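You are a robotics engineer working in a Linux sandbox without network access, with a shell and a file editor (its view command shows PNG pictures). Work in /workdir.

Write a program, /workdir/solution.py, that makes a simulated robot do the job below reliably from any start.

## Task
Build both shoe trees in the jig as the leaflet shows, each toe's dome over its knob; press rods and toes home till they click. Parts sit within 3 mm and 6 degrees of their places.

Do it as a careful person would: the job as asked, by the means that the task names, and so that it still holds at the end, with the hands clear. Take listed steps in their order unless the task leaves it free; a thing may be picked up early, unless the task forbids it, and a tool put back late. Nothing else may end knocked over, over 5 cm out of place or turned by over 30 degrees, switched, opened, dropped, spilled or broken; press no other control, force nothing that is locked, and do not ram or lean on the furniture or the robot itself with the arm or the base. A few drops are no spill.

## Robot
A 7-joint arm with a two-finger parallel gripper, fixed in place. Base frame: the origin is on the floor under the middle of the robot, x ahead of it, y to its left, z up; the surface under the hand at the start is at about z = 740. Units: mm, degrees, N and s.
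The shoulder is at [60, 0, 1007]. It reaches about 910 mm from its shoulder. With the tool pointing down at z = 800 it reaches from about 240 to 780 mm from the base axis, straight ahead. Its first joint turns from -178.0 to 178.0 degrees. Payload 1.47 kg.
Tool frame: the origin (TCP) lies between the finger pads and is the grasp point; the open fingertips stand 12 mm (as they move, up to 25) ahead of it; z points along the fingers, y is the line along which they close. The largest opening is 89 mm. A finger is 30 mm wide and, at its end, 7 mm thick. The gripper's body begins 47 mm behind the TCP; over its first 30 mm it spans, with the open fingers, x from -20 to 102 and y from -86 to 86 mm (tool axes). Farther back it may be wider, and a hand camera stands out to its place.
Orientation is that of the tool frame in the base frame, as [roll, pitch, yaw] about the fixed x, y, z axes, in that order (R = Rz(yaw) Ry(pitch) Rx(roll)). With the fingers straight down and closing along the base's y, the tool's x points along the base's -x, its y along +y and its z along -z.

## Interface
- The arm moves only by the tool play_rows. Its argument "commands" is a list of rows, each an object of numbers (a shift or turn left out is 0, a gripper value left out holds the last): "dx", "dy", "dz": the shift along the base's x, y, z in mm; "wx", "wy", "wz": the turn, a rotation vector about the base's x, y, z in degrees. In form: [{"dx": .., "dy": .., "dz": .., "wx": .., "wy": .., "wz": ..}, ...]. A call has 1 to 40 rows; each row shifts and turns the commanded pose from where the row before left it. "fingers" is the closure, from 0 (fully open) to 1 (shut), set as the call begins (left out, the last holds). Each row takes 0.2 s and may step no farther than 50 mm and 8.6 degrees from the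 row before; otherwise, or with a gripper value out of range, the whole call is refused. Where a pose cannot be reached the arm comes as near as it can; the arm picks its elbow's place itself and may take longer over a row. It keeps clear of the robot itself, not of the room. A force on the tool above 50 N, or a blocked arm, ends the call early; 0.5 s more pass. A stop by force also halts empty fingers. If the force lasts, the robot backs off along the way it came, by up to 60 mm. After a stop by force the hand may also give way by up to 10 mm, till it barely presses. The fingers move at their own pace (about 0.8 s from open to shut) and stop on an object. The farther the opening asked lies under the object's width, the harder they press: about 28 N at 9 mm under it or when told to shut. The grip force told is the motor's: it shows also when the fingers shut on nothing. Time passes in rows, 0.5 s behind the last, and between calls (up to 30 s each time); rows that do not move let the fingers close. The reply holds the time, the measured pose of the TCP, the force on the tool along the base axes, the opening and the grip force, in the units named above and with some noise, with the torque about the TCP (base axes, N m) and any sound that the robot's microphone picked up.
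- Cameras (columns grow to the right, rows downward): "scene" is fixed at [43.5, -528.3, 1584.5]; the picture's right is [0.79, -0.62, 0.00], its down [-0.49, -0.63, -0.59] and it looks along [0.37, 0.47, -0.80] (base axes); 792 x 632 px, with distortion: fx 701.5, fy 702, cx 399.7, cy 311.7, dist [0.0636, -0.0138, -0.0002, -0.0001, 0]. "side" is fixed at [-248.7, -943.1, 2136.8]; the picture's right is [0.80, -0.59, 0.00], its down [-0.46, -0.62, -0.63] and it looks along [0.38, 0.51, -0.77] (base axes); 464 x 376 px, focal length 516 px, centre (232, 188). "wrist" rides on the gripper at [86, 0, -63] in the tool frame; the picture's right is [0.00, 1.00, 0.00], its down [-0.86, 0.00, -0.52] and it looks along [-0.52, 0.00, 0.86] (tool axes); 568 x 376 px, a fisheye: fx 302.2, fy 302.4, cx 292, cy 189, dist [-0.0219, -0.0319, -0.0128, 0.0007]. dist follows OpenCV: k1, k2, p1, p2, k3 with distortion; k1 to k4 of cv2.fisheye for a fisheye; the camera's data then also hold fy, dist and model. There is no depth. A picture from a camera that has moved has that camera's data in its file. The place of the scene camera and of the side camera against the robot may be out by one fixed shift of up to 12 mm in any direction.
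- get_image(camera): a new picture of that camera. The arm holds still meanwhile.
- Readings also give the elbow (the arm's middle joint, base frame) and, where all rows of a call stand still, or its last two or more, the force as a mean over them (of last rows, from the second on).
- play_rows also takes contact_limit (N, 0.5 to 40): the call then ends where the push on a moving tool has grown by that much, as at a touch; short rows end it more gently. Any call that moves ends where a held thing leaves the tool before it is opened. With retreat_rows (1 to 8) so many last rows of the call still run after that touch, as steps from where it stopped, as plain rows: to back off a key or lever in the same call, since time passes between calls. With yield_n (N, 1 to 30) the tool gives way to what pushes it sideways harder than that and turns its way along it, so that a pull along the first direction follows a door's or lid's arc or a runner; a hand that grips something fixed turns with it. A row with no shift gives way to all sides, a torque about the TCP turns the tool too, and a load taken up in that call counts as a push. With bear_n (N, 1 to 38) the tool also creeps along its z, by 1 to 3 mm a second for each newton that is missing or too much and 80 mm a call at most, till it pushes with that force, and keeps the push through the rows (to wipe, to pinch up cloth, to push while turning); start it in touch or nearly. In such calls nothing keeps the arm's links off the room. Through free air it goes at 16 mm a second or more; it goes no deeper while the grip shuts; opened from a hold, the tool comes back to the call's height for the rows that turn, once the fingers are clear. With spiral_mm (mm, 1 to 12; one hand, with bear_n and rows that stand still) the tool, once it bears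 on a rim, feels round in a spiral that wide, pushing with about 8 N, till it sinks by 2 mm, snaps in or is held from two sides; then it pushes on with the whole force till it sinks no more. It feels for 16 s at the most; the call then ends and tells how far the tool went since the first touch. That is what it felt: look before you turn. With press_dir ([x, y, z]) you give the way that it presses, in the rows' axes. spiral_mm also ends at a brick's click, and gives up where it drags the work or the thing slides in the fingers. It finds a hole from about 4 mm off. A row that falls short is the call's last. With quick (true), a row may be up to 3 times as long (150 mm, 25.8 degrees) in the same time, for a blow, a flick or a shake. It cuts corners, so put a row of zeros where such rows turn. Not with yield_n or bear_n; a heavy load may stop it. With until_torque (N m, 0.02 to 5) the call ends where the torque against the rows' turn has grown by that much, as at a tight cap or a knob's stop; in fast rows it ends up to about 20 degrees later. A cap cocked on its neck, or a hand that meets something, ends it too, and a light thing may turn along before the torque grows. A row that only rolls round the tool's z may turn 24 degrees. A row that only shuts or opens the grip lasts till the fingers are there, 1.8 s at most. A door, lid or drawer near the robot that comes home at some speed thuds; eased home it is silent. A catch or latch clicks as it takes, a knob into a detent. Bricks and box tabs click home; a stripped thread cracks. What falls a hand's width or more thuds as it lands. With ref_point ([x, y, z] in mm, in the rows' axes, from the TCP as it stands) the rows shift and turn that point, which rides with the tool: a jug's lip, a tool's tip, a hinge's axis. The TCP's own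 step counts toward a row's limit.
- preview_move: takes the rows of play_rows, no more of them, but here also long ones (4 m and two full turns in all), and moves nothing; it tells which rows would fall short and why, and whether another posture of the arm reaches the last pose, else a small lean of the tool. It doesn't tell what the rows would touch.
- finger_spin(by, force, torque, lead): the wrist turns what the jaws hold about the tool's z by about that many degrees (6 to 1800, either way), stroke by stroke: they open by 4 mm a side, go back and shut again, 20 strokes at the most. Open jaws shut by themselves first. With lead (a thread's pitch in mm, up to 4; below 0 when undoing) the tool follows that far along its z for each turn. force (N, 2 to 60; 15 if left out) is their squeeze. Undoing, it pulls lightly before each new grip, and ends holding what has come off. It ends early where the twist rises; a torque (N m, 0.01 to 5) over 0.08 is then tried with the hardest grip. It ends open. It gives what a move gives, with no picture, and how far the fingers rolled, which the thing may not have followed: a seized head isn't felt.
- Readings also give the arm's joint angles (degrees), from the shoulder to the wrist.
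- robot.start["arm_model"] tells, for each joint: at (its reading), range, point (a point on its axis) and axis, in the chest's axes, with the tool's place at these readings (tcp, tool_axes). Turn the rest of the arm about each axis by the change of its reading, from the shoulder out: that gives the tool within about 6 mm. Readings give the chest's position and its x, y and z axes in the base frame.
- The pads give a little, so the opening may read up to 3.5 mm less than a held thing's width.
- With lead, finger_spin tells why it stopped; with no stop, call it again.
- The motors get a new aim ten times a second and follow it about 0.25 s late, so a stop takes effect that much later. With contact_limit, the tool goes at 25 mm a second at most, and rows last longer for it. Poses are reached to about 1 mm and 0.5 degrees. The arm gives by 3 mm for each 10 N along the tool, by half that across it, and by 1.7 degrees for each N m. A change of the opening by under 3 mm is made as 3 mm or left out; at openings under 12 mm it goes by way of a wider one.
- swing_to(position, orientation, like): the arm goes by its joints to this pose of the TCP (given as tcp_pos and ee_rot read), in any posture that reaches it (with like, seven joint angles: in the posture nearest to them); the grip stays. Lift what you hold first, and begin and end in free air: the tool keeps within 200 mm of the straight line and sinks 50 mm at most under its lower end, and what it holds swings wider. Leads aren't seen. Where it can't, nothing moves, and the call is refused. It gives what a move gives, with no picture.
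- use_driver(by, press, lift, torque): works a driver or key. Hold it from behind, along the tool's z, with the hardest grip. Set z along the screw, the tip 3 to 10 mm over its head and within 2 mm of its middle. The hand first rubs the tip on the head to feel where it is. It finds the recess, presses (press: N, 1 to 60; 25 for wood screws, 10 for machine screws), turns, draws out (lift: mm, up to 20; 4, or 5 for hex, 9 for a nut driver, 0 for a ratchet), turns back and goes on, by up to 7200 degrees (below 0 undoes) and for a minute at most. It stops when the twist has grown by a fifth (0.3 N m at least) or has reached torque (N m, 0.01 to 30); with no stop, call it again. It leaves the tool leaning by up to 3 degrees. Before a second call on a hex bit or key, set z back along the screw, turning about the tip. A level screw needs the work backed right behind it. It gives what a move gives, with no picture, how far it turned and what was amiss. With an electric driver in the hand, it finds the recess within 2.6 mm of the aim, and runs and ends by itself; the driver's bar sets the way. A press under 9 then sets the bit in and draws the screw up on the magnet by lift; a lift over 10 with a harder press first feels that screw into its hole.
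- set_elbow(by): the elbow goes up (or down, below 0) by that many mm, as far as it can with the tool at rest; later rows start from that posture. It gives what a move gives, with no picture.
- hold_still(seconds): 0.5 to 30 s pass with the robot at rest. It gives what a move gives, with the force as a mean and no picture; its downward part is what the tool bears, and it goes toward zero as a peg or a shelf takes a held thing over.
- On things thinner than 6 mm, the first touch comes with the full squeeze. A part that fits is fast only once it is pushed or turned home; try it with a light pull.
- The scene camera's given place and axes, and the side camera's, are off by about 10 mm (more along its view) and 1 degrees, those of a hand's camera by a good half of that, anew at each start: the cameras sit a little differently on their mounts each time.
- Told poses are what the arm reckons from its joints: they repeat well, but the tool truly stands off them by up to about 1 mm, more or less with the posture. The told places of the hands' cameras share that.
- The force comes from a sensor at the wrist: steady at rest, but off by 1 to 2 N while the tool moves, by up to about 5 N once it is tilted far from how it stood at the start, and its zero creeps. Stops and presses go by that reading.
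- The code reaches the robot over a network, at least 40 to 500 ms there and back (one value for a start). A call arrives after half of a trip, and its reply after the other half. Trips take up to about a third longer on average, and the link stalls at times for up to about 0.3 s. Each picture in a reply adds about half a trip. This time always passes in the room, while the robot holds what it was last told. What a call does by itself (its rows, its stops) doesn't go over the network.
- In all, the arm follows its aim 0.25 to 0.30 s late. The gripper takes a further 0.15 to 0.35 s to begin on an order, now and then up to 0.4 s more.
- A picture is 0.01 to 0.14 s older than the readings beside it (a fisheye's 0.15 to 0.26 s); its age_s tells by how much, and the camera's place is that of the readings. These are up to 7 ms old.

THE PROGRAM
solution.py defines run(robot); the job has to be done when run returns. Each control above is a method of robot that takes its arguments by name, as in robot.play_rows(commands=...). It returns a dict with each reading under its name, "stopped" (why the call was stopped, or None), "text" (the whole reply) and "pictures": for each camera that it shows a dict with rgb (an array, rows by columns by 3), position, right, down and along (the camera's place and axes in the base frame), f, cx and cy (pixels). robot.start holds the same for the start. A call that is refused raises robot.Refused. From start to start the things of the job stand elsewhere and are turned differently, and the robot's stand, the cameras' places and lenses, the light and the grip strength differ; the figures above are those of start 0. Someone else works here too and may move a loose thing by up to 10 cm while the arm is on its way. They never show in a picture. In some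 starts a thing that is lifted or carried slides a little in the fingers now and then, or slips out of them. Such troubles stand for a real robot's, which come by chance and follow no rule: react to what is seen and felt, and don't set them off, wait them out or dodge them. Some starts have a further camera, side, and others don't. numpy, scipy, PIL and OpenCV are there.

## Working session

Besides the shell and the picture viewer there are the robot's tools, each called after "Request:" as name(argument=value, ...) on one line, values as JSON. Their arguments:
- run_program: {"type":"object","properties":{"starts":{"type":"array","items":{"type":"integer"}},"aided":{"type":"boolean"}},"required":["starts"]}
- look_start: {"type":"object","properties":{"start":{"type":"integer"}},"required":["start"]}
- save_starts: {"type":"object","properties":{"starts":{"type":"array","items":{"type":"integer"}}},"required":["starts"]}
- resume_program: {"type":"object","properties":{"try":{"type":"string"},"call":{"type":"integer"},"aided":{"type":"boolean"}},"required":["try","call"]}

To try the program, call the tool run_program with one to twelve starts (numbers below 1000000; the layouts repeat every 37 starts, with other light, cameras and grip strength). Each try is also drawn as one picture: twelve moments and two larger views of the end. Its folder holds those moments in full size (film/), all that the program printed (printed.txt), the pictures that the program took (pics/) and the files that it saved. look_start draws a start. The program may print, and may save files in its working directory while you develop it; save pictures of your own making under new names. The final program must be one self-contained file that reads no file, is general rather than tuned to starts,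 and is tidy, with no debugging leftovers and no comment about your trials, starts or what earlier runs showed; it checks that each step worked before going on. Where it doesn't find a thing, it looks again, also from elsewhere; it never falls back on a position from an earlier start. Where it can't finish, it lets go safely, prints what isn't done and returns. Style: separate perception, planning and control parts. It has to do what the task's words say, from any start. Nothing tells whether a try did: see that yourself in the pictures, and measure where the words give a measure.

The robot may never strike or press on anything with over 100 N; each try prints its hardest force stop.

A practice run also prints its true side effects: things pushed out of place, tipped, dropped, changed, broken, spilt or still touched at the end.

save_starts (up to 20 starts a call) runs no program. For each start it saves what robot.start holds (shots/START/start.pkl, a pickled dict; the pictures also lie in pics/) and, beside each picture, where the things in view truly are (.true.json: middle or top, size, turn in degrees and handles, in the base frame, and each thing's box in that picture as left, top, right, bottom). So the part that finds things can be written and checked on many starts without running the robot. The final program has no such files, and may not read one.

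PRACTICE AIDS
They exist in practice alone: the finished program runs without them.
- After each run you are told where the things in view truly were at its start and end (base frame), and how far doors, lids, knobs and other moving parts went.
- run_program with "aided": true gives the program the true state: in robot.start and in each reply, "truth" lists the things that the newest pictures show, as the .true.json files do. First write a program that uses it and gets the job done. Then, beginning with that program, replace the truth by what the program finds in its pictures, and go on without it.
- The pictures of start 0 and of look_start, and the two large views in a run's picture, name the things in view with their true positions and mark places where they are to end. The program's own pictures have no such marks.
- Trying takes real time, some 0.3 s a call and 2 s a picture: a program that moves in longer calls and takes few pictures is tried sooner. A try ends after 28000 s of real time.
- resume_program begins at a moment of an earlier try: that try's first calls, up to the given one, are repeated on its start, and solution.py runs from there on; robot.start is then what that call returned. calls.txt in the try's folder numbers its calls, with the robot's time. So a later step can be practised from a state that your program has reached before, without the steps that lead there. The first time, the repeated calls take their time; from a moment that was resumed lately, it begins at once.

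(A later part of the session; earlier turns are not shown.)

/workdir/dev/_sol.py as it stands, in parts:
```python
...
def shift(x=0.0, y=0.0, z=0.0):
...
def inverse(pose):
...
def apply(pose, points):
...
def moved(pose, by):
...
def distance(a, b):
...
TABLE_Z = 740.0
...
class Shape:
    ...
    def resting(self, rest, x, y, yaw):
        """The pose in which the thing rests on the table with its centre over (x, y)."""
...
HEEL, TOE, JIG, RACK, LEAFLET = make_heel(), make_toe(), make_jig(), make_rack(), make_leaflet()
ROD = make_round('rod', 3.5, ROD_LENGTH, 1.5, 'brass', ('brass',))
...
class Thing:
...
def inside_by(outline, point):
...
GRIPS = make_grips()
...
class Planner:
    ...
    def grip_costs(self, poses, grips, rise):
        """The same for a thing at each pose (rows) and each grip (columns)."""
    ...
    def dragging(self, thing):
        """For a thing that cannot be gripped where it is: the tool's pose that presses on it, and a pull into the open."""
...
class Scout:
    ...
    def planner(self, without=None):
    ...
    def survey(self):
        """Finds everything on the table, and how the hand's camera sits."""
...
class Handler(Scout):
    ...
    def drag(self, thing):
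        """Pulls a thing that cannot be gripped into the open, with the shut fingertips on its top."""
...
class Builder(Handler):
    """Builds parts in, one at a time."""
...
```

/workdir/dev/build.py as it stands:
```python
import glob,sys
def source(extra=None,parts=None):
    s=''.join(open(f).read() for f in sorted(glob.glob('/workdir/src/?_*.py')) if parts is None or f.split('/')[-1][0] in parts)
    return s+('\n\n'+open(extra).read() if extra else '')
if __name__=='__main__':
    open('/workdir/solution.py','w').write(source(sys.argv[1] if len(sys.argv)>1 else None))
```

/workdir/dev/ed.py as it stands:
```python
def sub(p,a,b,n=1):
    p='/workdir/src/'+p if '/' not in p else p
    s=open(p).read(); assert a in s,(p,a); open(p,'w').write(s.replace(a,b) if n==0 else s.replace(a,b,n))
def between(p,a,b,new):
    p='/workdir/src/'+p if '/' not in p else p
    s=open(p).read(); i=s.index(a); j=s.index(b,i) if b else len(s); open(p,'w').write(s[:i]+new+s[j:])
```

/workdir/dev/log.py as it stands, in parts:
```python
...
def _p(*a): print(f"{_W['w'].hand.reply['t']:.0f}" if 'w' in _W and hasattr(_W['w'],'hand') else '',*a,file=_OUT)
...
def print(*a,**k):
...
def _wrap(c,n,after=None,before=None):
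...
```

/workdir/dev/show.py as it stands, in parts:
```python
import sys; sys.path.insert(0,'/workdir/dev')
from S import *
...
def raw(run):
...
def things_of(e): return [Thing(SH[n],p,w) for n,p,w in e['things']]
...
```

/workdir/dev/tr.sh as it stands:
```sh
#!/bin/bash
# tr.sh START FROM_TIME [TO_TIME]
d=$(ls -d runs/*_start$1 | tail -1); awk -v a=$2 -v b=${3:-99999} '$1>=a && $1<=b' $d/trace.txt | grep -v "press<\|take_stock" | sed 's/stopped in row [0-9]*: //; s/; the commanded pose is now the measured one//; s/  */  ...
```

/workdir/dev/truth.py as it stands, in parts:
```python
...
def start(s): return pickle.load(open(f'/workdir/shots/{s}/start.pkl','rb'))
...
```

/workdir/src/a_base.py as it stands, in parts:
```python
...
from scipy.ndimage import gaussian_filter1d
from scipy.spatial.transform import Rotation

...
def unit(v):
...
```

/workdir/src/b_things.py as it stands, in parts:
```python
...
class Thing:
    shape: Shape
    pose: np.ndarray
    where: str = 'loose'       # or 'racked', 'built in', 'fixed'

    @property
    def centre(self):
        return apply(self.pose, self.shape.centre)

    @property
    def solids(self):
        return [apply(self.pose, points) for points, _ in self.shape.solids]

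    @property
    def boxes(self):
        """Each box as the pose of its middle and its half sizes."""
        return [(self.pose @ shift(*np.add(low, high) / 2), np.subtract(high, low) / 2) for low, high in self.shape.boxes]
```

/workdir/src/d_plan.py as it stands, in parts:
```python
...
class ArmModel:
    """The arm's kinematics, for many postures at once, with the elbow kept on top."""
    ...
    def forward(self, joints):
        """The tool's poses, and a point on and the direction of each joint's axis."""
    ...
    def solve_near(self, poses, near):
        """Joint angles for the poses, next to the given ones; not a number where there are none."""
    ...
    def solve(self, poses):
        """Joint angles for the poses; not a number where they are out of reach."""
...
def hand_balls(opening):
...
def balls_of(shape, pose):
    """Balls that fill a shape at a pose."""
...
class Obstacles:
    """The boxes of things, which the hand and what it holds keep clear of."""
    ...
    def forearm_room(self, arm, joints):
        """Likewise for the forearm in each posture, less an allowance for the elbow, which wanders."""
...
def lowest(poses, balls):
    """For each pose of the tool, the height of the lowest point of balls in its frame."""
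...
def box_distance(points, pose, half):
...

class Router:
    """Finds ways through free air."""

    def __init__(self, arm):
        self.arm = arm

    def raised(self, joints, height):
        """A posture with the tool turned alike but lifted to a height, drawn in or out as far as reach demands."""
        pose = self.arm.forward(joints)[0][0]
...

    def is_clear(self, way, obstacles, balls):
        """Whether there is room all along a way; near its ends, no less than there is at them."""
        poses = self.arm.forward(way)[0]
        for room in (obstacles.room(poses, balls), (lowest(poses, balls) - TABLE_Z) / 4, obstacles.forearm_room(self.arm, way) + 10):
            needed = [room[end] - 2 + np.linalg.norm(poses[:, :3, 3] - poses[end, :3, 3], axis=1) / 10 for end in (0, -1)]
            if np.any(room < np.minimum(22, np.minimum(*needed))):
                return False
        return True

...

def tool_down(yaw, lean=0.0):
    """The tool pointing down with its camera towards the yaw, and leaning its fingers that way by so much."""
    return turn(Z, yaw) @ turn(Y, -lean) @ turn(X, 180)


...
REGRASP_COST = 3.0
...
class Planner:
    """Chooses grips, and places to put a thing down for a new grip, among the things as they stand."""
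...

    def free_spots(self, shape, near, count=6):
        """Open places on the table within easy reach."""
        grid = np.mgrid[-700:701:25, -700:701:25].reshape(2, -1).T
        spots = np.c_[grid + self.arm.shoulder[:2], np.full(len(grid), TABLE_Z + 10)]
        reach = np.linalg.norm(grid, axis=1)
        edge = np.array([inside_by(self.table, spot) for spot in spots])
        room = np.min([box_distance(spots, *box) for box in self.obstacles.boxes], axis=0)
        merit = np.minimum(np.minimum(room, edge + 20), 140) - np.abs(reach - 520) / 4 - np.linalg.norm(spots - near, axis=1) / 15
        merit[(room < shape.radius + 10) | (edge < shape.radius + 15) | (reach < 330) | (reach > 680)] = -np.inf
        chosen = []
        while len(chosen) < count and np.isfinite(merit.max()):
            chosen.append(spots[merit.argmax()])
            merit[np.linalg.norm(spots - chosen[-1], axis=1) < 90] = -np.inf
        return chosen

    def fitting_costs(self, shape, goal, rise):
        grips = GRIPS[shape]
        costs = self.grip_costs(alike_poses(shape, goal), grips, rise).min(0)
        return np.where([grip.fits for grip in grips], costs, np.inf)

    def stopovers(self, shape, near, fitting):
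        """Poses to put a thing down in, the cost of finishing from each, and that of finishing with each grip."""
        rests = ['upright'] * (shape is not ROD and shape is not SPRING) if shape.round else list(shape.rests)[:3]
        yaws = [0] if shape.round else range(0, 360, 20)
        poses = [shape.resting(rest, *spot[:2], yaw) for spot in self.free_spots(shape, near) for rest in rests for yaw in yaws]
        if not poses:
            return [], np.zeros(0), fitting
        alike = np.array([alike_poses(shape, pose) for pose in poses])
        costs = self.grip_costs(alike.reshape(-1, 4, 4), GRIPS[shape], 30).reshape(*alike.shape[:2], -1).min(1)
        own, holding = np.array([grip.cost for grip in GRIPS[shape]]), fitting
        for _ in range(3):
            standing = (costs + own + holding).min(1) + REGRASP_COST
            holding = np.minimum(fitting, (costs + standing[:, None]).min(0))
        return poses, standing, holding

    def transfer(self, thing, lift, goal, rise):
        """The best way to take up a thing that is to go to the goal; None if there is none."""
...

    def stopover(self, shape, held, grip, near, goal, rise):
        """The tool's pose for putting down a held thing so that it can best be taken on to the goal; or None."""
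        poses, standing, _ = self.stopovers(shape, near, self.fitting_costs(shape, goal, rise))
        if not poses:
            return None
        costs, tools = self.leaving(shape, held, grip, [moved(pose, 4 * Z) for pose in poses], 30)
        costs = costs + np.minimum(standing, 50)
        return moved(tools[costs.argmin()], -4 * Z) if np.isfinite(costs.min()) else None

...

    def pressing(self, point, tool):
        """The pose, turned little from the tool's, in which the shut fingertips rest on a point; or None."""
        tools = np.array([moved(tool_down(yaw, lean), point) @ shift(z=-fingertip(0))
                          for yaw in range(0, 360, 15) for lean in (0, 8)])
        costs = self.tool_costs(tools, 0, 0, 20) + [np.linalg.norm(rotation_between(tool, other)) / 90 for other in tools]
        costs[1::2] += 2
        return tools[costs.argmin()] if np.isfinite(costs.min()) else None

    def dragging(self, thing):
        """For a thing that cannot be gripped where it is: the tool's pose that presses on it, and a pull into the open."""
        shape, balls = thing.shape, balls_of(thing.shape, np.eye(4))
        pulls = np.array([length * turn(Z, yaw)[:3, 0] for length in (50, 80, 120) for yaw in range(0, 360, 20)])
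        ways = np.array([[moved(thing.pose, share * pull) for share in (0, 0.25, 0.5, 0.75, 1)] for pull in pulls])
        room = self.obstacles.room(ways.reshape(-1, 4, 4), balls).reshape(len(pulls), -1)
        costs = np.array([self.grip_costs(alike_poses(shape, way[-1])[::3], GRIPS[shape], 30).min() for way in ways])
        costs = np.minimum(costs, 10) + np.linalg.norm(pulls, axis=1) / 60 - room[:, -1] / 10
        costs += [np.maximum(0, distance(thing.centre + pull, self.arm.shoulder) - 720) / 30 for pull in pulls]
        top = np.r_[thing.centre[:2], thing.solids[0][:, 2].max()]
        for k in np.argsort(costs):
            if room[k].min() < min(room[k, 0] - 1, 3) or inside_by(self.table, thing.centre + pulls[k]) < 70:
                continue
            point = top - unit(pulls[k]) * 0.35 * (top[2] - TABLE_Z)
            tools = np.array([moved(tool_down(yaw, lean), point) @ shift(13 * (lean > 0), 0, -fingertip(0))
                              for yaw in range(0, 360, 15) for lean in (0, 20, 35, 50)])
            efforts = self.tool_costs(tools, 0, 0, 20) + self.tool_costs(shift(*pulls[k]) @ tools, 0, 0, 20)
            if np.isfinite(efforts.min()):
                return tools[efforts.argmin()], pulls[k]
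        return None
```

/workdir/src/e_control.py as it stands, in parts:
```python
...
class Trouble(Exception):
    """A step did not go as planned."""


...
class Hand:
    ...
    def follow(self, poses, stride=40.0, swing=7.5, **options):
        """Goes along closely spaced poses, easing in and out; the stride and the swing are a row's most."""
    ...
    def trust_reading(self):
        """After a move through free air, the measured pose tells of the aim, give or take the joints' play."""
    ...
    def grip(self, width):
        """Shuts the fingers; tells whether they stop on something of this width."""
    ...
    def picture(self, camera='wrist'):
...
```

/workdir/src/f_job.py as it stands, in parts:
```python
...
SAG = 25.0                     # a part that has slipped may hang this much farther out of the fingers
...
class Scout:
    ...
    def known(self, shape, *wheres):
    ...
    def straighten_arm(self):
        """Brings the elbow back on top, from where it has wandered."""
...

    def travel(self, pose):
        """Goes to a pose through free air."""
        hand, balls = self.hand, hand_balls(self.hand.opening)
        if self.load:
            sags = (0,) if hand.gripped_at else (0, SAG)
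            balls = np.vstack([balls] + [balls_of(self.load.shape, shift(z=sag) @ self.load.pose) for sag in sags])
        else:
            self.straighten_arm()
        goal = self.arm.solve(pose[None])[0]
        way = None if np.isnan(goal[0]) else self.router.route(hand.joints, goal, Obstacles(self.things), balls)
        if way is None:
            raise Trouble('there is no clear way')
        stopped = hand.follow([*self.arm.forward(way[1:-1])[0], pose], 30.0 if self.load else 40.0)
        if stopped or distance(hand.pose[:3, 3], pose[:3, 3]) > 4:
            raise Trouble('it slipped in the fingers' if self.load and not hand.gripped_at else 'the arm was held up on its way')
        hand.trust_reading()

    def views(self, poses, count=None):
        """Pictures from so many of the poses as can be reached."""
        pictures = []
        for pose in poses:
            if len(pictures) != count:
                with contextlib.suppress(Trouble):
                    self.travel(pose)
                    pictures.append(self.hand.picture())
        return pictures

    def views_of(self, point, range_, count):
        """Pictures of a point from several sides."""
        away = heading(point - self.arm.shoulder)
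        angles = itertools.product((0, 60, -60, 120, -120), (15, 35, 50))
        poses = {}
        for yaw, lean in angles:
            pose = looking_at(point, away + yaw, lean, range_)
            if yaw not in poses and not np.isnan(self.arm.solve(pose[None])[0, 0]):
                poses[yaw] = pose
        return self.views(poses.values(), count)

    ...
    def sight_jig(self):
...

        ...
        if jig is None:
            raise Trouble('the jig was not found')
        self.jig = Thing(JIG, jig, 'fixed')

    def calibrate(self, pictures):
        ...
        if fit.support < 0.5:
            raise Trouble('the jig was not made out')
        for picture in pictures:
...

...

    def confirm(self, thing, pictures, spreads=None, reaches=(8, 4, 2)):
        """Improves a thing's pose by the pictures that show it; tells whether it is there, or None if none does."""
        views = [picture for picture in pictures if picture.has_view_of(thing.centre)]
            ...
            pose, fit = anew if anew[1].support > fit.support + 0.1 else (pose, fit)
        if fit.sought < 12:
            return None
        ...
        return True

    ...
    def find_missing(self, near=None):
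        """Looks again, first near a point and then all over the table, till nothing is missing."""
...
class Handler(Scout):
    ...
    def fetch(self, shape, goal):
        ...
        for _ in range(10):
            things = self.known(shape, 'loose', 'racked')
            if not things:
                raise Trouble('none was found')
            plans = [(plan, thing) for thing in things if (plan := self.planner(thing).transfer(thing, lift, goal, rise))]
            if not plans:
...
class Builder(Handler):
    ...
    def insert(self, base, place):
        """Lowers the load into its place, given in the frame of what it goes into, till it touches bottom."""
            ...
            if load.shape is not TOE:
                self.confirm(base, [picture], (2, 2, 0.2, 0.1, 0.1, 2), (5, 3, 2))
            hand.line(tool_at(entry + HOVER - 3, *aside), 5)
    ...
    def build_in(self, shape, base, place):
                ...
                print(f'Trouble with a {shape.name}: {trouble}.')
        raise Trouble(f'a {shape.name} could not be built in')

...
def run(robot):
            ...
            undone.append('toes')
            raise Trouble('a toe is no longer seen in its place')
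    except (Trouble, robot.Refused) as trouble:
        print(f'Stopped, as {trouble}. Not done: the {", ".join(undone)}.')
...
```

View /workdir/out/m1.png

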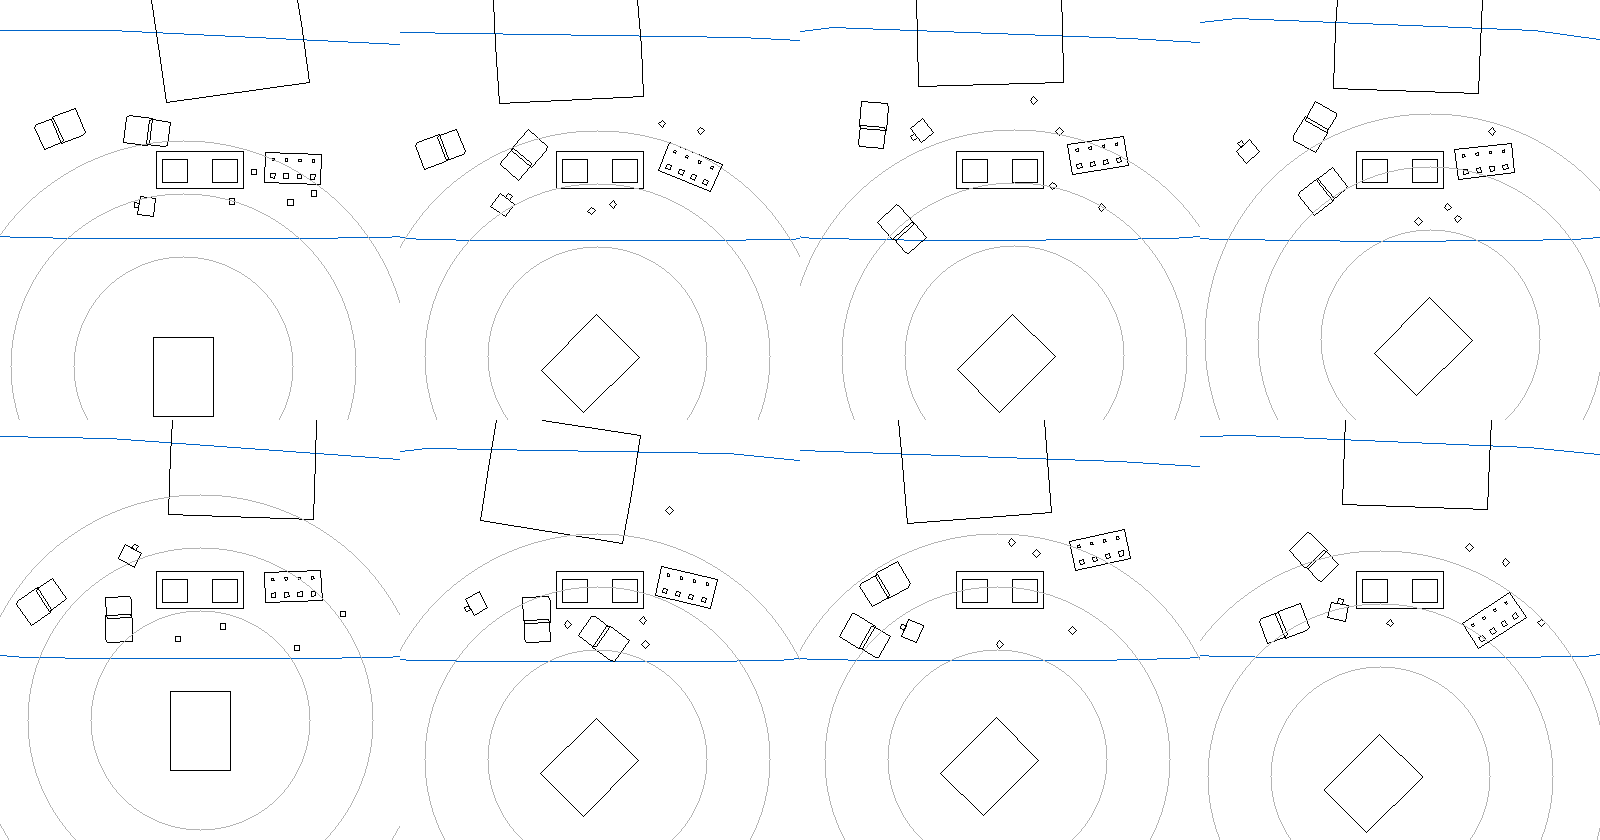

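```bash
cd /workdir; cat > /tmp/e3.py <<'EOF'
import sys; sys.path.insert(0,'/workdir/dev')
from ed import *
f='d_plan.py'
between(f,"    def is_clear(self, way","def tool_down(",'''    def straightened(self, leg, point):
        """A leg with the tool turned alike but a point of its frame going straight, if the arm can do that."""
        poses = self.arm.forward(leg)[0]
        path = poses[:, :3, :3] @ point + poses[:, :3, 3]
        poses[:, :3, 3] += np.linspace(path[0], path[-1], len(path)) - path
        found = self.arm.solve_near(poses, leg)
        return found if np.all(np.abs(np.diff(found, axis=0)) < 5) else leg

    def is_clear(self, way, obstacles, balls, height):
        """Whether a way has room all along, and this height over the table; near its ends, no less than at them."""
        poses = self.arm.forward(way)[0]
        for room in ((lowest(poses, balls) - TABLE_Z) * ROOM / height, obstacles.room(poses, balls),
                     obstacles.forearm_room(self.arm, way) + 10):
            needed = [room[end] - 2 + np.linalg.norm(poses[:, :3, 3] - poses[end, :3, 3], axis=1) / 10 for end in (0, -1)]
            if room[-1] < 0 or np.any(room < np.minimum(ROOM, np.minimum(*needed))):
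                return False
        return True

    def route(self, start, goal, obstacles, balls, carried=None):
        """Postures along the lowest clear way from one posture to another; None if there is none.

        A thing that is carried, given by its centre in the tool frame, goes straight and low, so that it cannot fall far.
        """
        over_table = 88 if carried is None else 55
        if not self.is_clear(goal[None], obstacles, balls, over_table):
            return None
        heights = (750, 820, 850, 880, 915, 955, 1000, 1050, 1110, 1190, 1280)
        leaving, arriving = ({height: self.raised(end, height) for height in heights} for end in (start, goal))
        overhead = np.array([(start[0] + goal[0]) / 2, -5, 0, 95, 0, 85, (start[6] + goal[6]) / 2])
        pairs = sorted(itertools.product(heights, heights), key=lambda pair: sum(pair) + 0.3 * max(pair))
        tried = set()
        for detour, (first, last) in itertools.product(([], [overhead]), pairs):
            stations = np.array([start, leaving[first], *detour, arriving[last], goal])
            if stations.tobytes() in tried:
                continue
            tried.add(stations.tobytes())
            legs = [np.linspace(a, b, 2 + int(np.abs(a - b).max() / 1.5)) for a, b in zip(stations, stations[1:])]
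            ways = [legs] if carried is None else [[self.straightened(leg, carried) for leg in legs], legs]
            for way in map(np.vstack, ways):
                if self.is_clear(way, obstacles, balls, over_table):
                    return way
        return None


''')
sub(f,"class Router:","ROOM = 22.0                    # the hand passes things at this distance\n\n\nclass Router:")
between(f,"    def free_spots(","    def fitting_costs(",'''    def free_spots(self, shape, near, count=8):
        """Open places on the table within easy reach, each with a cost for a long way there and for the table's edge."""
        grid = np.mgrid[-700:701:25, -700:701:25].reshape(2, -1).T
        spots = np.c_[grid + self.arm.shoulder[:2], np.full(len(grid), TABLE_Z + 10)]
        reach = np.linalg.norm(grid, axis=1)
        edge = np.array([inside_by(self.table, spot) for spot in spots])
        room = np.min([box_distance(spots, *box) for box in self.obstacles.boxes], axis=0)
        costs = (np.maximum(0, 200 - edge) / 45) ** 2 + np.linalg.norm((spots - near)[:, :2], axis=1) / 200
        merit = np.minimum(room, 140) - np.abs(reach - 520) / 4 - 15 * costs
        merit[(room < shape.radius + 10) | (edge < shape.radius + 15) | (reach < 330) | (reach > 700)] = -np.inf
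        chosen = []
        while len(chosen) < count and np.isfinite(merit.max()):
            chosen.append((spots[merit.argmax()], costs[merit.argmax()]))
            merit[np.linalg.norm(spots - chosen[-1][0], axis=1) < 70] = -np.inf
        return chosen

    def places(self, shape, near, rests, yaws):
        """Poses for a thing at the open places, and their costs."""
        choices = list(itertools.product(self.free_spots(shape, near), rests, yaws))
        return ([shape.resting(rest, *spot[:2], yaw) for (spot, _), rest, yaw in choices],
                np.array([cost for (_, cost), _, _ in choices]))

''')
sub(f,"""        yaws = [0] if shape.round else range(0, 360, 20)
        poses = [shape.resting(rest, *spot[:2], yaw) for spot in self.free_spots(shape, near) for rest in rests for yaw in yaws]
        if not poses:
            return [], np.zeros(0), fitting
""","""        poses, reaching = self.places(shape, near, rests, [0] if shape.round else range(0, 360, 20))
        if not poses:
            return poses, reaching, fitting
""")
sub(f,"standing = (costs + own + holding).min(1) + REGRASP_COST","standing = (costs + own + holding).min(1) + REGRASP_COST + reaching")
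between(f,"    def stopover(self","    def pressing(",'''    def setting_down(self, shape, held, grip, poses, costs):
        """The tool's pose that leaves a held thing at the best of the poses, which have their own costs; or None."""
        if not poses:
            return None
        efforts, tools = self.leaving(shape, held, grip, [moved(pose, 4 * Z) for pose in poses], 30)
        costs = efforts + np.minimum(costs, 50)
        return moved(tools[costs.argmin()], -4 * Z) if np.isfinite(costs.min()) else None

    def stopover(self, shape, held, grip, near, goal, rise):
        """The same where the thing is to be taken on to the goal with a new grip."""
        return self.setting_down(shape, held, grip, *self.stopovers(shape, near, self.fitting_costs(shape, goal, rise))[:2])

    def parking(self, shape, held, grip, near):
        """The same where it only has to be got rid of."""
        rests = ['lying'] if shape is ROD else list(shape.rests)[:3]
        return self.setting_down(shape, held, grip, *self.places(shape, near, rests, range(0, 360, 30)))

''')
f='e_control.py'
sub(f,'''    """A step did not go as planned."""
''','''    """A step did not go as planned, and may be tried again."""


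class Stuck(Exception):
    """The job cannot go on."""
''')
f='f_job.py'
between(f,"    def travel(self, pose):","    def views_of(",'''    def travel(self, pose):
        """Goes to a pose through free air."""
        hand, load, balls, carried = self.hand, self.load, hand_balls(self.hand.opening), None
        if load:
            sags = (0,) if hand.gripped_at else (0, SAG)
            balls = np.vstack([balls] + [balls_of(load.shape, shift(z=sag) @ load.pose) for sag in sags])
            carried = apply(load.pose, load.shape.centre)
        else:
            self.straighten_arm()
        goal = self.arm.solve(pose[None])[0]
        way = None if np.isnan(goal[0]) else self.router.route(hand.joints, goal, Obstacles(self.things), balls, carried)
        if way is None:
            raise Trouble('there is no clear way')
        stopped = hand.follow([*self.arm.forward(way[1:-1])[0], pose], 30.0 if load else 40.0)
        if stopped or distance(hand.pose[:3, 3], pose[:3, 3]) > 4:
            raise Trouble('it slipped in the fingers' if load and not hand.gripped_at else 'the arm was held up on its way')
        hand.trust_reading()

    def views(self, poses, count=None):
        """Pictures from so many of the poses as can be reached with room to spare."""
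        pictures = []
        for pose in poses:
            if len(pictures) != count and Obstacles(self.things).room(pose[None], hand_balls(self.hand.opening))[0] > 15:
                with contextlib.suppress(Trouble):
                    self.travel(pose)
                    pictures.append(self.hand.picture())
        return pictures

''')
sub(f,"def confirm(self, thing, pictures, spreads=None, reaches=(8, 4, 2)):","def confirm(self, thing, pictures, spreads=None, reaches=(8, 4, 2), edges=12):")
sub(f,"or None if none does.\"\"\"","or None if too few of its edges show.\"\"\"")
sub(f,"Improves a thing's pose by the pictures that show it; tells","Improves a thing's pose by the pictures; tells")
sub(f,"if fit.sought < 12:","if fit.sought < edges:")
sub(f,"self.confirm(base, [picture], (2, 2, 0.2, 0.1, 0.1, 2), (5, 3, 2))","self.confirm(base, [picture], (2, 2, 0.2, 0.1, 0.1, 2), (5, 3, 2), edges=55)")
sub(f,"""            things = self.known(shape, 'loose', 'racked')
            if not things:
                raise Trouble('none was found')
""","""            if not self.known(shape, 'loose', 'racked'):
                self.find_missing()
            things = self.known(shape, 'loose', 'racked')
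            if not things:
                raise Stuck(f'no more {shape.name}s are to be found')
""")
sub(f,"raise Trouble('the jig was not found')","raise Stuck('the jig was not found')")
sub(f,"raise Trouble('the jig was not made out')","raise Stuck('the jig was not made out')")
sub(f,"raise Trouble(f'a {shape.name} could not be built in')","raise Stuck(f'a {shape.name} could not be built in')")
sub(f,"raise Trouble('a toe is no longer","raise Stuck('a toe is no longer")
sub(f,"except (Trouble, robot.Refused) as trouble:","except (Stuck, robot.Refused) as trouble:")
EOF
python3 /tmp/e3.py; cat > dev/t_plan.py <<'EOF'
# offline chain of plans for toes and heels from the true start states
import sys; sys.path.insert(0,'/workdir/dev')
from show import *
import glob
def chain(s,shape=TOE):
    L=raw(str(s)); st=pickle.load(open(sorted(glob.glob('/workdir/shots/*/start.pkl'))[0],'rb'))
    arm=ArmModel(st); router=Router(arm)
    e=[e for e in L if e['tag'].startswith('approach') and sum(n=='ferrule' and w=='built in' for n,p,w in e['things'])==4][0]
    T=things_of(e); table=e['table']
    for heel in [t for t in T if t.shape is HEEL]:
        goal=heel.pose@shift(0,0,57); n=0
        while True:
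            t0=time.time()
            P=lambda wo=None:Planner(arm,Obstacles([t for t in T if t is not wo]),table,[])
            plans=[(p,t) for t in T if t.shape is TOE and t.where=='loose' and (p:=P(t).transfer(t,30,goal,38.5))]
            if not plans: print(s,'no plan'); return
            tr,th=min(plans,key=lambda p:p[0].cost); T.remove(th); held=inverse(tr.tool)@th.pose
            tool=goal@inverse(held) if tr.final else P().stopover(TOE,held,tr.grip,th.centre,goal,38.5)
            balls=np.vstack([hand_balls(tr.grip.width),balls_of(TOE,held)]); c=apply(held,TOE.centre)
            a,b=arm.solve(np.array([moved(tr.tool,30*Z),moved(tool,(38.5 if tr.final else 30)*Z)]))
            t1=time.time(); way=router.route(a,b,Obstacles(T),balls,c); t2=time.time()
            if way is None: print(s,'no way'); return
            ps=arm.forward(way)[0]; cs=ps[:,:3,:3]@c+ps[:,:3,3]; ed=np.array([inside_by(table,p) for p in cs])
            print(s,'cost %.1f'%tr.cost,'final' if tr.final else 'rest %s'%(tool@held)[2,:3].round(1),'edge %d min %d -> %d'%(ed[0],ed.min(),ed[-1]),'top %d'%(cs[:,2].max()-740),'len %d'%np.linalg.norm(np.diff(cs,axis=0),axis=1).sum(),'cpu %.1f %.1f'%(t1-t0,t2-t1))
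            T.append(Thing(TOE,tool@held,'built in' if tr.final else 'loose')); n+=1
            if tr.final or n>5: break
for s in sys.argv[1:]: chain(s)
EOF
python3 dev/t_plan.py 1 22 24 14 7 3 29 10
```

```text
1 cost 11.1 rest [-0.  -1.  -0.2] edge 298 min 266 -> 266 top 60 len 123 cpu 7.5 0.2
1 cost 4.8 rest [-0.  0.  1.] edge 266 min 266 -> 266 top 93 len 46 cpu 7.6 0.2
1 cost 0.0 final edge 266 min 203 -> 203 top 290 len 518 cpu 0.3 0.4
1 no plan
22 cost 4.9 rest [-0. -0.  1.] edge 255 min 255 -> 271 top 93 len 75 cpu 10.2 0.2
22 cost 0.0 final edge 271 min 209 -> 209 top 250 len 513 cpu 3.5 0.3
22 cost 13.6 rest [-0.  -1.  -0.2] edge 208 min 208 -> 253 top 121 len 217 cpu 6.2 0.3
22 cost 5.0 rest [-0. -0.  1.] edge 253 min 253 -> 253 top 93 len 46 cpu 6.3 0.1
22 cost 0.3 final edge 253 min 208 -> 208 top 290 len 396 cpu 0.2 0.3
24 cost 5.7 rest [-0. -0.  1.] edge 287 min 217 -> 217 top 146 len 218 cpu 9.7 0.4
24 cost 0.0 final edge 217 min 180 -> 208 top 290 len 601 cpu 4.0 0.4
24 cost 6.5 rest [0. 0. 1.] edge 30 min 30 -> 182 top 245 len 462 cpu 6.6 0.9
24 cost 0.0 final edge 182 min 182 -> 208 top 290 len 402 cpu 0.2 0.4
14 cost 7.8 rest [-0. -0.  1.] edge 148 min 148 -> 163 top 146 len 224 cpu 9.7 0.2
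14 cost 0.0 final edge 163 min 162 -> 210 top 290 len 645 cpu 4.4 0.3
14 cost 9.3 rest [ 0.  -1.  -0.2] edge 314 min 252 -> 252 top 124 len 200 cpu 6.5 0.5
14 cost 4.8 rest [-0.  0.  1.] edge 252 min 252 -> 252 top 93 len 46 cpu 6.7 0.1
14 cost 0.0 final edge 252 min 210 -> 210 top 251 len 360 cpu 0.2 0.3
7 cost 3.3 final edge 116 min 116 -> 205 top 357 len 660 cpu 3.3 1.2
7 cost 3.6 final edge 167 min 167 -> 204 top 309 len 544 cpu 3.7 0.4
3 cost 6.5 rest [ 0. -0.  1.] edge 126 min 86 -> 183 top 219 len 788 cpu 9.8 2.3
3 cost 0.0 final edge 183 min 183 -> 212 top 290 len 550 cpu 3.1 0.3
3 cost 6.7 rest [ 0. -0.  1.] edge 69 min 69 -> 254 top 294 len 643 cpu 6.3 2.3
3 cost 0.0 final edge 254 min 211 -> 211 top 290 len 332 cpu 0.2 0.4
29 cost 6.3 rest [0. 0. 1.] edge 227 min 227 -> 249 top 146 len 177 cpu 11.7 0.3
29 cost 0.0 final edge 249 min 208 -> 208 top 253 len 649 cpu 4.3 0.3
29 cost 5.7 rest [-0.  0.  1.] edge 72 min 71 -> 179 top 219 len 627 cpu 6.6 1.4
29 cost 0.0 final edge 179 min 179 -> 209 top 290 len 438 cpu 0.2 0.3
10 cost 5.0 rest [0. 0. 1.] edge 300 min 299 -> 299 top 92 len 57 cpu 10.2 0.1
10 cost 0.3 final edge 299 min 201 -> 201 top 249 len 523 cpu 3.7 0.3
10 cost 5.5 rest [-0. -0.  1.] edge 101 min 101 -> 246 top 116 len 184 cpu 6.5 0.2
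10 cost 0.0 final edge 246 min 201 -> 201 top 248 len 423 cpu 0.2 0.3
```

```bash
cd /workdir; cat > /tmp/t2.py <<'EOF'
import sys; sys.path.insert(0,'/workdir/dev')
from show import *
L=raw('1'); st=pickle.load(open(sorted(glob.glob('/workdir/shots/*/start.pkl'))[0],'rb')); arm=ArmModel(st)
es=[e for e in L if e['tag'].startswith('approach') and sum(n=='ferrule' and w=='built in' for n,p,w in e['things'])==4]
for e in es:
    T=things_of(e); 
    for th in [t for t in T if t.shape is TOE and t.where=='loose']:
        P=Planner(arm,Obstacles([t for t in T if t is not th]),e['table'],[])
        c=P.grip_costs(th.pose[None],GRIPS[TOE],30)[0]; ok=np.flatnonzero(np.isfinite(c))
        print(e['t'],th.centre,th.pose[2,:3],len(ok),c[ok].min() if len(ok) else None, [GRIPS[TOE][k].pose[:3,2].round(1) for k in ok[:3]])
EOF
python3 /tmp/t2.py; W=170 dev/tr.sh 1 585 790 | grep "approach\|put_down \["
```

```text
599.9 [763.65 109.36 753.22] [ 0.12 -0.97 -0.22] 16 0.014827093499469646 [array([-0.2,  1. , -0. ]), array([-0.2,  1. ,  0.3]), array([-0.2,  1. ,  0.3])]
599.9 [771.49 370.29 752.66] [ 0.11 -0.97 -0.23] 0 None []
632.8 [771.49 370.29 752.66] [ 0.11 -0.97 -0.23] 0 None []
632.8 [560.26 225.42 756.32] [ 0.   -0.97 -0.23] 71 0.0018652015490943086 [array([ 0. ,  0.9, -0.3]), array([ 0. ,  1. , -0.2]), array([ 0.,  1., -0.])]
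668.9 [771.49 370.29 752.66] [ 0.11 -0.97 -0.23] 0 None []
668.9 [559.8  425.01 803.  ] [-0. -0.  1.] 39 -1.9984014443252818e-15 [array([ 0. , -0.3, -0.9]), array([ 0. , -0.2, -1. ]), array([ 0., -0., -1.])]
740.4 [771.39 368.98 753.95] [ 0.1  -0.96 -0.26] 2 0.56232814955187 [array([0.3, 0.9, 0.3]), array([0.3, 0.9, 0.3])]
775.3 [560.38 225.5  756.32] [ 0.   -0.97 -0.23] 67 0.001865201624180357 [array([-0. ,  0.7, -0.7]), array([ 0. ,  0.9, -0.3]), array([ 0. ,  1. , -0.2])]
812.9 [584.95 425.46 803.  ] [0. 0. 1.] 37 4.440892098500626e-16 [array([ 0. , -0.2, -1. ]), array([ 0., -0., -1.]), array([ 0. ,  0.2, -1. ])]
588 approach toe [763.7 109.4 753.2] cost 10.0 final False w 77 z [ 0.1 0.2 -1. ]
600 #81 confirm<approach toe [-0.4 -0.5 -0.9 0.1 -0.1 -0. 0.1] 0.99 311
610 put_down [559.9 164.5 773.5] [ 0. -1. -0.2] z [-0.2 -0.2 -1. ]
624 feel<put_down [560.6 201.9 773.7] F [-1.2 0.6 0.5] w 78.4 TOUCH 
628 approach toe [560.3 225.4 756.3] cost 4.8 final False w 77 z [-0. -0.6 -0.8]
633 #85 confirm<approach toe [-2.1 -0.3 -2.8 -0.1 -6.3 0.2 0.1] 0.99 323
643 put_down [557.7 426.5 740. ] [0. 0. 1.] z [ 0.8 -0.5 -0.3]
655 feel<put_down [547.2 433.1 795.5] F [ 1.2 -0.1 0.6] w 75.9 TOUCH 
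659 approach toe [559.8 425. 803. ] cost 0.0 final True w 74 z [ 0. 0. -1.]
669 #89 confirm<approach toe [-2.2 1.4 -1. -0.1 -0. -0.2 -0.2] 0.98 300
730 approach toe [771.4 369. 754. ] cost 11.4 final False w 77 z [ 0.3 0.2 -0.9]
740 #96 confirm<approach toe [ 0.8 0.1 -1. 1.5 0.2 0.1 0. ] 1.0 324
750 put_down [612.4 194.9 773.5] [ 0. -1. -0.2] z [ 0.1 0.3 -1. ]
761 feel<put_down [581.6 212.2 773.8] F [1.3 0.4 0.9] w 78.0 TOUCH 
765 approach toe [560.4 225.5 756.3] cost 4.7 final False w 77 z [ 0.5 -0.3 -0.8]
775 #100 confirm<approach toe [-2. -1.3 -2.6 5.5 -2.9 0.2 0.1] 0.99 326
786 put_down [585.8 422.9 740. ] [ 0. -0. 1.] z [-0.3 0.9 -0.3]
```

```bash
cd /workdir; cat > dev/x_drag.py <<'EOF'
def _run(robot):
    b=Builder(robot); b.survey()
    for shape in (TOE,HEEL):
        th=max(b.known(shape),key=lambda t:distance(t.centre,b.arm.shoulder)); c=th.centre
        plan=b.planner(th).dragging(th); print(shape.name,c,plan and (plan[0][:3,2].round(2),plan[1]))
        try: b.drag(th)
        except Trouble as e: print('T',e)
        print('  ->',[t.centre-c for t in b.known(shape)])
_wrap(Hand,'rows',lambda r,h,steps,**k: 'bear_n' in k and _p(h.reply['text'][:600]))
EOF
cat dev/log.py dev/x_drag.py > /tmp/extra.py; python3 dev/build.py /tmp/extra.py
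```

```text
(no output)
```

Request:
run_program(starts=[1,22], aided=true)

```text
start 1: the program ran to its end; ended at 101 s after 49 calls; force stops 0; side effects: none; picture: runs/018_start1/film.png
truly, at the start (base frame, mm): heel block middle [541.0, 117.0, 775.0], turned 173.0 degrees; coil spring middle [633.0, -269.0, 790.0], turned 88.0 degrees; spring ferrule middle [555.0, -146.0, 746.0], turned 156.0 degrees; coil spring middle [632.0, -309.0, 790.0], turned 88.0 degrees; spring ferrule middle [643.0, -211.0, 746.0], turned -139.0 degrees; heel block middle [576.0, 284.0, 775.0], turned -168.0 degrees; coil spring middle [631.0, -349.0, 790.0], turned 88.0 degrees; spring ferrule middle [552.0, -321.0, 746.0], turned -114.0 degrees; coil spring middle [630.0, -389.0, 790.0], turned 88.0 degrees; spring ferrule middle [579.0, -391.0, 746.0], turned 67.0 degrees; brass rod middle [681.0, -270.0, 799.0], turned 88.0 degrees; brass rod middle [680.0, -310.0, 799.0], turned 88.0 degrees; toe block middle [773.0, 370.0, 755.0], turned -157.0 degrees; brass rod middle [679.0, -350.0, 799.0], turned 88.0 degrees; brass rod middle [678.0, -390.0, 799.0], turned 88.0 degrees; toe block middle [764.0, 110.0, 755.0], turned -6.0 degrees
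truly, at the end (base frame, mm): heel block middle [541.0, 117.0, 775.0], turned 173.0 degrees; coil spring middle [633.0, -269.0, 790.0], turned 88.0 degrees; spring ferrule middle [555.0, -146.0, 746.0], turned 156.0 degrees; coil spring middle [632.0, -309.0, 790.0], turned 88.0 degrees; heel block middle [625.0, 285.0, 775.0], turned -168.0 degrees; coil spring middle [631.0, -349.0, 790.0], turned 88.0 degrees; spring ferrule middle [552.0, -321.0, 746.0], turned -114.0 degrees; coil spring middle [630.0, -389.0, 790.0], turned 88.0 degrees; spring ferrule middle [579.0, -391.0, 746.0], turned 67.0 degrees; brass rod middle [681.0, -270.0, 799.0], turned 88.0 degrees; brass rod middle [680.0, -310.0, 799.0], turned 88.0 degrees; toe block middle [772.0, 370.0, 755.0], turned -157.0 degrees; brass rod middle [679.0, -350.0, 799.0], turned 88.0 degrees; brass rod middle [678.0, -390.0, 799.0], turned 88.0 degrees; toe block middle [764.0, 110.0, 755.0], turned -6.0 degrees; shoe tree jig middle [650.0, -50.0, 765.0], turned -90.0 degrees
toe [771.8 370.6 752.2] (array([ 0.6, -0. , -0.8]), array([-91.9, -77.1,   0. ]))
  -> [array([  -8.6, -261.4,    1.6]), array([-0.4, -1. ,  2.2])]
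heel [576.  276.7 774.4] (array([ 0., -0., -1.]), array([50.,  0.,  0.]))
  -> [array([ -37. , -167.9,   -0.2]), array([50.3,  0.6,  0.4])]

start 22: the program ran to its end; ended at 117 s after 50 calls; force stops 0; side effects: none; picture: runs/018_start22/film.png
truly, at the start (base frame, mm): heel block middle [186.0, 521.0, 775.0], turned 99.0 degrees; coil spring middle [612.0, 249.0, 790.0], turned 113.0 degrees; spring ferrule middle [689.0, 355.0, 746.0], turned -167.0 degrees; coil spring middle [627.0, 213.0, 790.0], turned 113.0 degrees; spring ferrule middle [757.0, 258.0, 746.0], turned -143.0 degrees; heel block middle [238.0, 374.0, 775.0], turned 47.0 degrees; coil spring middle [643.0, 176.0, 790.0], turned 113.0 degrees; spring ferrule middle [414.0, 288.0, 746.0], turned -89.0 degrees; coil spring middle [658.0, 139.0, 790.0], turned 113.0 degrees; spring ferrule middle [354.0, 320.0, 746.0], turned 33.0 degrees; brass rod middle [656.0, 268.0, 799.0], turned 113.0 degrees; brass rod middle [672.0, 231.0, 799.0], turned 113.0 degrees; toe block middle [329.0, 581.0, 755.0], turned -86.0 degrees; brass rod middle [687.0, 194.0, 799.0], turned 113.0 degrees; brass rod middle [702.0, 157.0, 799.0], turned 113.0 degrees; toe block middle [167.0, 771.0, 755.0], turned 66.0 degrees
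truly, at the end (base frame, mm): heel block middle [150.0, 554.0, 775.0], turned 98.0 degrees; coil spring middle [612.0, 249.0, 790.0], turned 113.0 degrees; spring ferrule middle [689.0, 355.0, 746.0], turned -167.0 degrees; coil spring middle [627.0, 213.0, 790.0], turned 113.0 degrees; spring ferrule middle [757.0, 258.0, 746.0], turned -143.0 degrees; heel block middle [238.0, 374.0, 775.0], turned 47.0 degrees; coil spring middle [643.0, 176.0, 790.0], turned 113.0 degrees; spring ferrule middle [414.0, 288.0, 746.0], turned -89.0 degrees; coil spring middle [658.0, 139.0, 790.0], turned 113.0 degrees; spring ferrule middle [354.0, 320.0, 746.0], turned 33.0 degrees; brass rod middle [656.0, 268.0, 799.0], turned 113.0 degrees; brass rod middle [672.0, 231.0, 799.0], turned 113.0 degrees; toe block middle [329.0, 581.0, 755.0], turned -86.0 degrees; brass rod middle [687.0, 194.0, 799.0], turned 113.0 degrees; brass rod middle [702.0, 157.0, 799.0], turned 113.0 degrees; toe block middle [167.0, 771.0, 755.0], turned 66.0 degrees
toe [166.4 773.3 753.8] (array([ 0.4,  0.4, -0.8]), array([ -20.8, -118.2,    0. ]))
  -> [array([ 163.6, -192.8,    1.1]), array([ 0.6, -1.9,  0.7])]
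heel [178.9 519.3 774.5] (array([ 0., -0., -1.]), array([-38.3,  32.1,   0. ]))
  -> [array([  53.4, -140.2,    0.2]), array([-35.6,  34.2,   0.9])]
```

```bash
cd /workdir; for s in 1 22; do W=700 dev/tr.sh $s 50 200 | grep -v "confirm<survey\|explain"; done; python3 - <<'EOF'
import sys; sys.path.insert(0,'/workdir/dev')
import glob,cv2,numpy as np
fs=sorted(glob.glob('/workdir/runs/018_start1/film/*')); print([f.split('/')[-1] for f in fs])
EOF
```

```text
50 set_opening<drag [634. -20.3 906.5] F [ 0.1 0.1 -0.1] w 0.0 
72 ## -> [array([ -8.6, -261.4, 1.6]), array([-0.4, -1. , 2.2])]
72 ## heel [576. 276.7 774.4] (array([ 0., -0., -1.]), array([50., 0., 0.]))
72 drag heel [576. 276.7 774.4]
80 set_opening<drag [722.5 277.9 937.9] F [2.3 0.1 0.7] w 0.0 
90 feel<drag [551.8 277. 833.5] F [-0.2 0. 0.1] w 0.0 TOUCH 
93 t: 93.2
101 ## -> [array([ -37. , -167.9, -0.2]), array([50.3, 0.6, 0.4])]
101 END cpu 17
50 cal [-0.8 0.4 5.3 -1. -0.3 0.1] 0.94
50 ## toe [166.4 773.3 753.8] (array([ 0.4, 0.4, -0.8]), array([ -20.8, -118.2, 0. ]))
50 drag toe [166.4 773.3 753.8]
58 set_opening<drag [426. 394.7 906.5] F [-0.1 0.1 -0.2] w 0.0 
80 ## -> [array([ 163.6, -192.8, 1.1]), array([ 0.6, -1.9, 0.7])]
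80 ## heel [178.9 519.3 774.5] (array([ 0., -0., -1.]), array([-38.3, 32.1, 0. ]))
80 drag heel [178.9 519.3 774.5]
90 set_opening<drag [198.1 681.3 938.2] F [-0.3 0. -0.2] w 0.0 
101 feel<drag [197.2 503.3 834.4] F [-0.2 0. 0.5] w 0.0 TOUCH 
104 t: 104.5
116 ## -> [array([ 53.4, -140.2, 0.2]), array([-35.6, 34.2, 0.9])]
116 END cpu 18
['00_0s.png', '01_5s.png', '02_16s.png', '03_26s.png', '04_33s.png', '05_50s.png', '06_56s.png', '07_68s.png', '08_80s.png', '09_85s.png', '10_98s.png', '11_101s.png']
```

```bash
cd /workdir; cat > /tmp/e4.py <<'EOF'
import sys; sys.path.insert(0,'/workdir/dev')
from ed import *
sub('a_base.py',"from scipy.spatial.transform","from scipy.spatial import ConvexHull\nfrom scipy.spatial.transform")
sub('b_things.py',"""    @property
    def boxes(self):
        \"\"\"Each""","""    def top_over(self, point):
        \"\"\"The point of the thing's upper side that lies over a point.\"\"\"
        faces = ConvexHull(self.solids[0]).equations
        faces = faces[faces[:, 2] > 0.01]
        return np.r_[point[:2], (-(faces[:, :2] @ point[:2] + faces[:, 3]) / faces[:, 2]).min()]

    @property
    def boxes(self):
        \"\"\"Each""")
sub('d_plan.py',"        top = np.r_[thing.centre[:2], thing.solids[0][:, 2].max()]\n","")
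sub('d_plan.py',"point = top - unit(pulls[k]) * 0.35 * (top[2] - TABLE_Z)","point = thing.top_over(thing.centre - unit(pulls[k]) * 0.6 * (thing.centre[2] - TABLE_Z))")
EOF
python3 /tmp/e4.py; sed -i 's/for shape in (TOE,HEEL):/for shape in (TOE,):/; /^_wrap/d' dev/x_drag.py; cat dev/log.py dev/x_drag.py > /tmp/extra.py; python3 dev/build.py /tmp/extra.py
```

```text
(no output)
```

Request:
run_program(starts=[1,22])

```text
start 1: the program ran to its end; ended at 76 s after 39 calls; force stops 0; side effects: none; picture: runs/019_start1/film.png
truly, at the start (base frame, mm): heel block middle [541.0, 117.0, 775.0], turned 173.0 degrees; coil spring middle [633.0, -269.0, 790.0], turned 88.0 degrees; spring ferrule middle [555.0, -146.0, 746.0], turned 156.0 degrees; coil spring middle [632.0, -309.0, 790.0], turned 88.0 degrees; spring ferrule middle [643.0, -211.0, 746.0], turned -139.0 degrees; heel block middle [576.0, 284.0, 775.0], turned -168.0 degrees; coil spring middle [631.0, -349.0, 790.0], turned 88.0 degrees; spring ferrule middle [552.0, -321.0, 746.0], turned -114.0 degrees; coil spring middle [630.0, -389.0, 790.0], turned 88.0 degrees; spring ferrule middle [579.0, -391.0, 746.0], turned 67.0 degrees; brass rod middle [681.0, -270.0, 799.0], turned 88.0 degrees; brass rod middle [680.0, -310.0, 799.0], turned 88.0 degrees; toe block middle [773.0, 370.0, 755.0], turned -157.0 degrees; brass rod middle [679.0, -350.0, 799.0], turned 88.0 degrees; brass rod middle [678.0, -390.0, 799.0], turned 88.0 degrees; toe block middle [764.0, 110.0, 755.0], turned -6.0 degrees
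truly, at the end (base frame, mm): heel block middle [541.0, 117.0, 775.0], turned 173.0 degrees; coil spring middle [633.0, -269.0, 790.0], turned 88.0 degrees; spring ferrule middle [555.0, -146.0, 746.0], turned 156.0 degrees; coil spring middle [632.0, -309.0, 790.0], turned 88.0 degrees; heel block middle [576.0, 284.0, 775.0], turned -168.0 degrees; coil spring middle [631.0, -349.0, 790.0], turned 88.0 degrees; spring ferrule middle [552.0, -321.0, 746.0], turned -114.0 degrees; coil spring middle [630.0, -389.0, 790.0], turned 88.0 degrees; spring ferrule middle [579.0, -391.0, 746.0], turned 67.0 degrees; brass rod middle [681.0, -270.0, 799.0], turned 88.0 degrees; brass rod middle [680.0, -310.0, 799.0], turned 88.0 degrees; toe block middle [682.0, 296.0, 755.0], turned 178.0 degrees; brass rod middle [679.0, -350.0, 799.0], turned 88.0 degrees; brass rod middle [678.0, -390.0, 799.0], turned 88.0 degrees; toe block middle [764.0, 110.0, 755.0], turned -6.0 degrees; shoe tree jig middle [650.0, -50.0, 765.0], turned -90.0 degrees
toe [771.9 370.1 751.8] (array([ 0.3,  0.5, -0.8]), array([-91.9, -77.1,   0. ]))
  -> [array([  -8.3, -261.3,    0.9]), array([-90.4, -74.7,   2.5])]

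start 22: the program ran to its end; ended at 87 s after 39 calls; force stops 0; side effects: none; picture: runs/019_start22/film.png
truly, at the start (base frame, mm): heel block middle [186.0, 521.0, 775.0], turned 99.0 degrees; coil spring middle [612.0, 249.0, 790.0], turned 113.0 degrees; spring ferrule middle [689.0, 355.0, 746.0], turned -167.0 degrees; coil spring middle [627.0, 213.0, 790.0], turned 113.0 degrees; spring ferrule middle [757.0, 258.0, 746.0], turned -143.0 degrees; heel block middle [238.0, 374.0, 775.0], turned 47.0 degrees; coil spring middle [643.0, 176.0, 790.0], turned 113.0 degrees; spring ferrule middle [414.0, 288.0, 746.0], turned -89.0 degrees; coil spring middle [658.0, 139.0, 790.0], turned 113.0 degrees; spring ferrule middle [354.0, 320.0, 746.0], turned 33.0 degrees; brass rod middle [656.0, 268.0, 799.0], turned 113.0 degrees; brass rod middle [672.0, 231.0, 799.0], turned 113.0 degrees; toe block middle [329.0, 581.0, 755.0], turned -86.0 degrees; brass rod middle [687.0, 194.0, 799.0], turned 113.0 degrees; brass rod middle [702.0, 157.0, 799.0], turned 113.0 degrees; toe block middle [167.0, 771.0, 755.0], turned 66.0 degrees
truly, at the end (base frame, mm): heel block middle [186.0, 521.0, 775.0], turned 99.0 degrees; coil spring middle [612.0, 249.0, 790.0], turned 113.0 degrees; spring ferrule middle [689.0, 355.0, 746.0], turned -167.0 degrees; coil spring middle [627.0, 213.0, 790.0], turned 113.0 degrees; spring ferrule middle [757.0, 258.0, 746.0], turned -143.0 degrees; heel block middle [238.0, 374.0, 775.0], turned 47.0 degrees; coil spring middle [643.0, 176.0, 790.0], turned 113.0 degrees; spring ferrule middle [414.0, 288.0, 746.0], turned -89.0 degrees; coil spring middle [658.0, 139.0, 790.0], turned 113.0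 degrees; spring ferrule middle [354.0, 320.0, 746.0], turned 33.0 degrees; brass rod middle [656.0, 268.0, 799.0], turned 113.0 degrees; brass rod middle [672.0, 231.0, 799.0], turned 113.0 degrees; toe block middle [329.0, 581.0, 755.0], turned -86.0 degrees; brass rod middle [687.0, 194.0, 799.0], turned 113.0 degrees; brass rod middle [702.0, 157.0, 799.0], turned 113.0 degrees; toe block middle [148.0, 667.0, 755.0], turned 66.0 degrees
toe [166.7 773.  753.8] (array([ 0.4,  0.4, -0.8]), array([ -20.8, -118.2,    0. ]))
  -> [array([ 163.3, -192.4,    0.6]), array([ -18.9, -105.1,    1.3])]
```

```bash
cd /workdir; python3 dev/build.py dev/log.py
```

```text
(no output)
```

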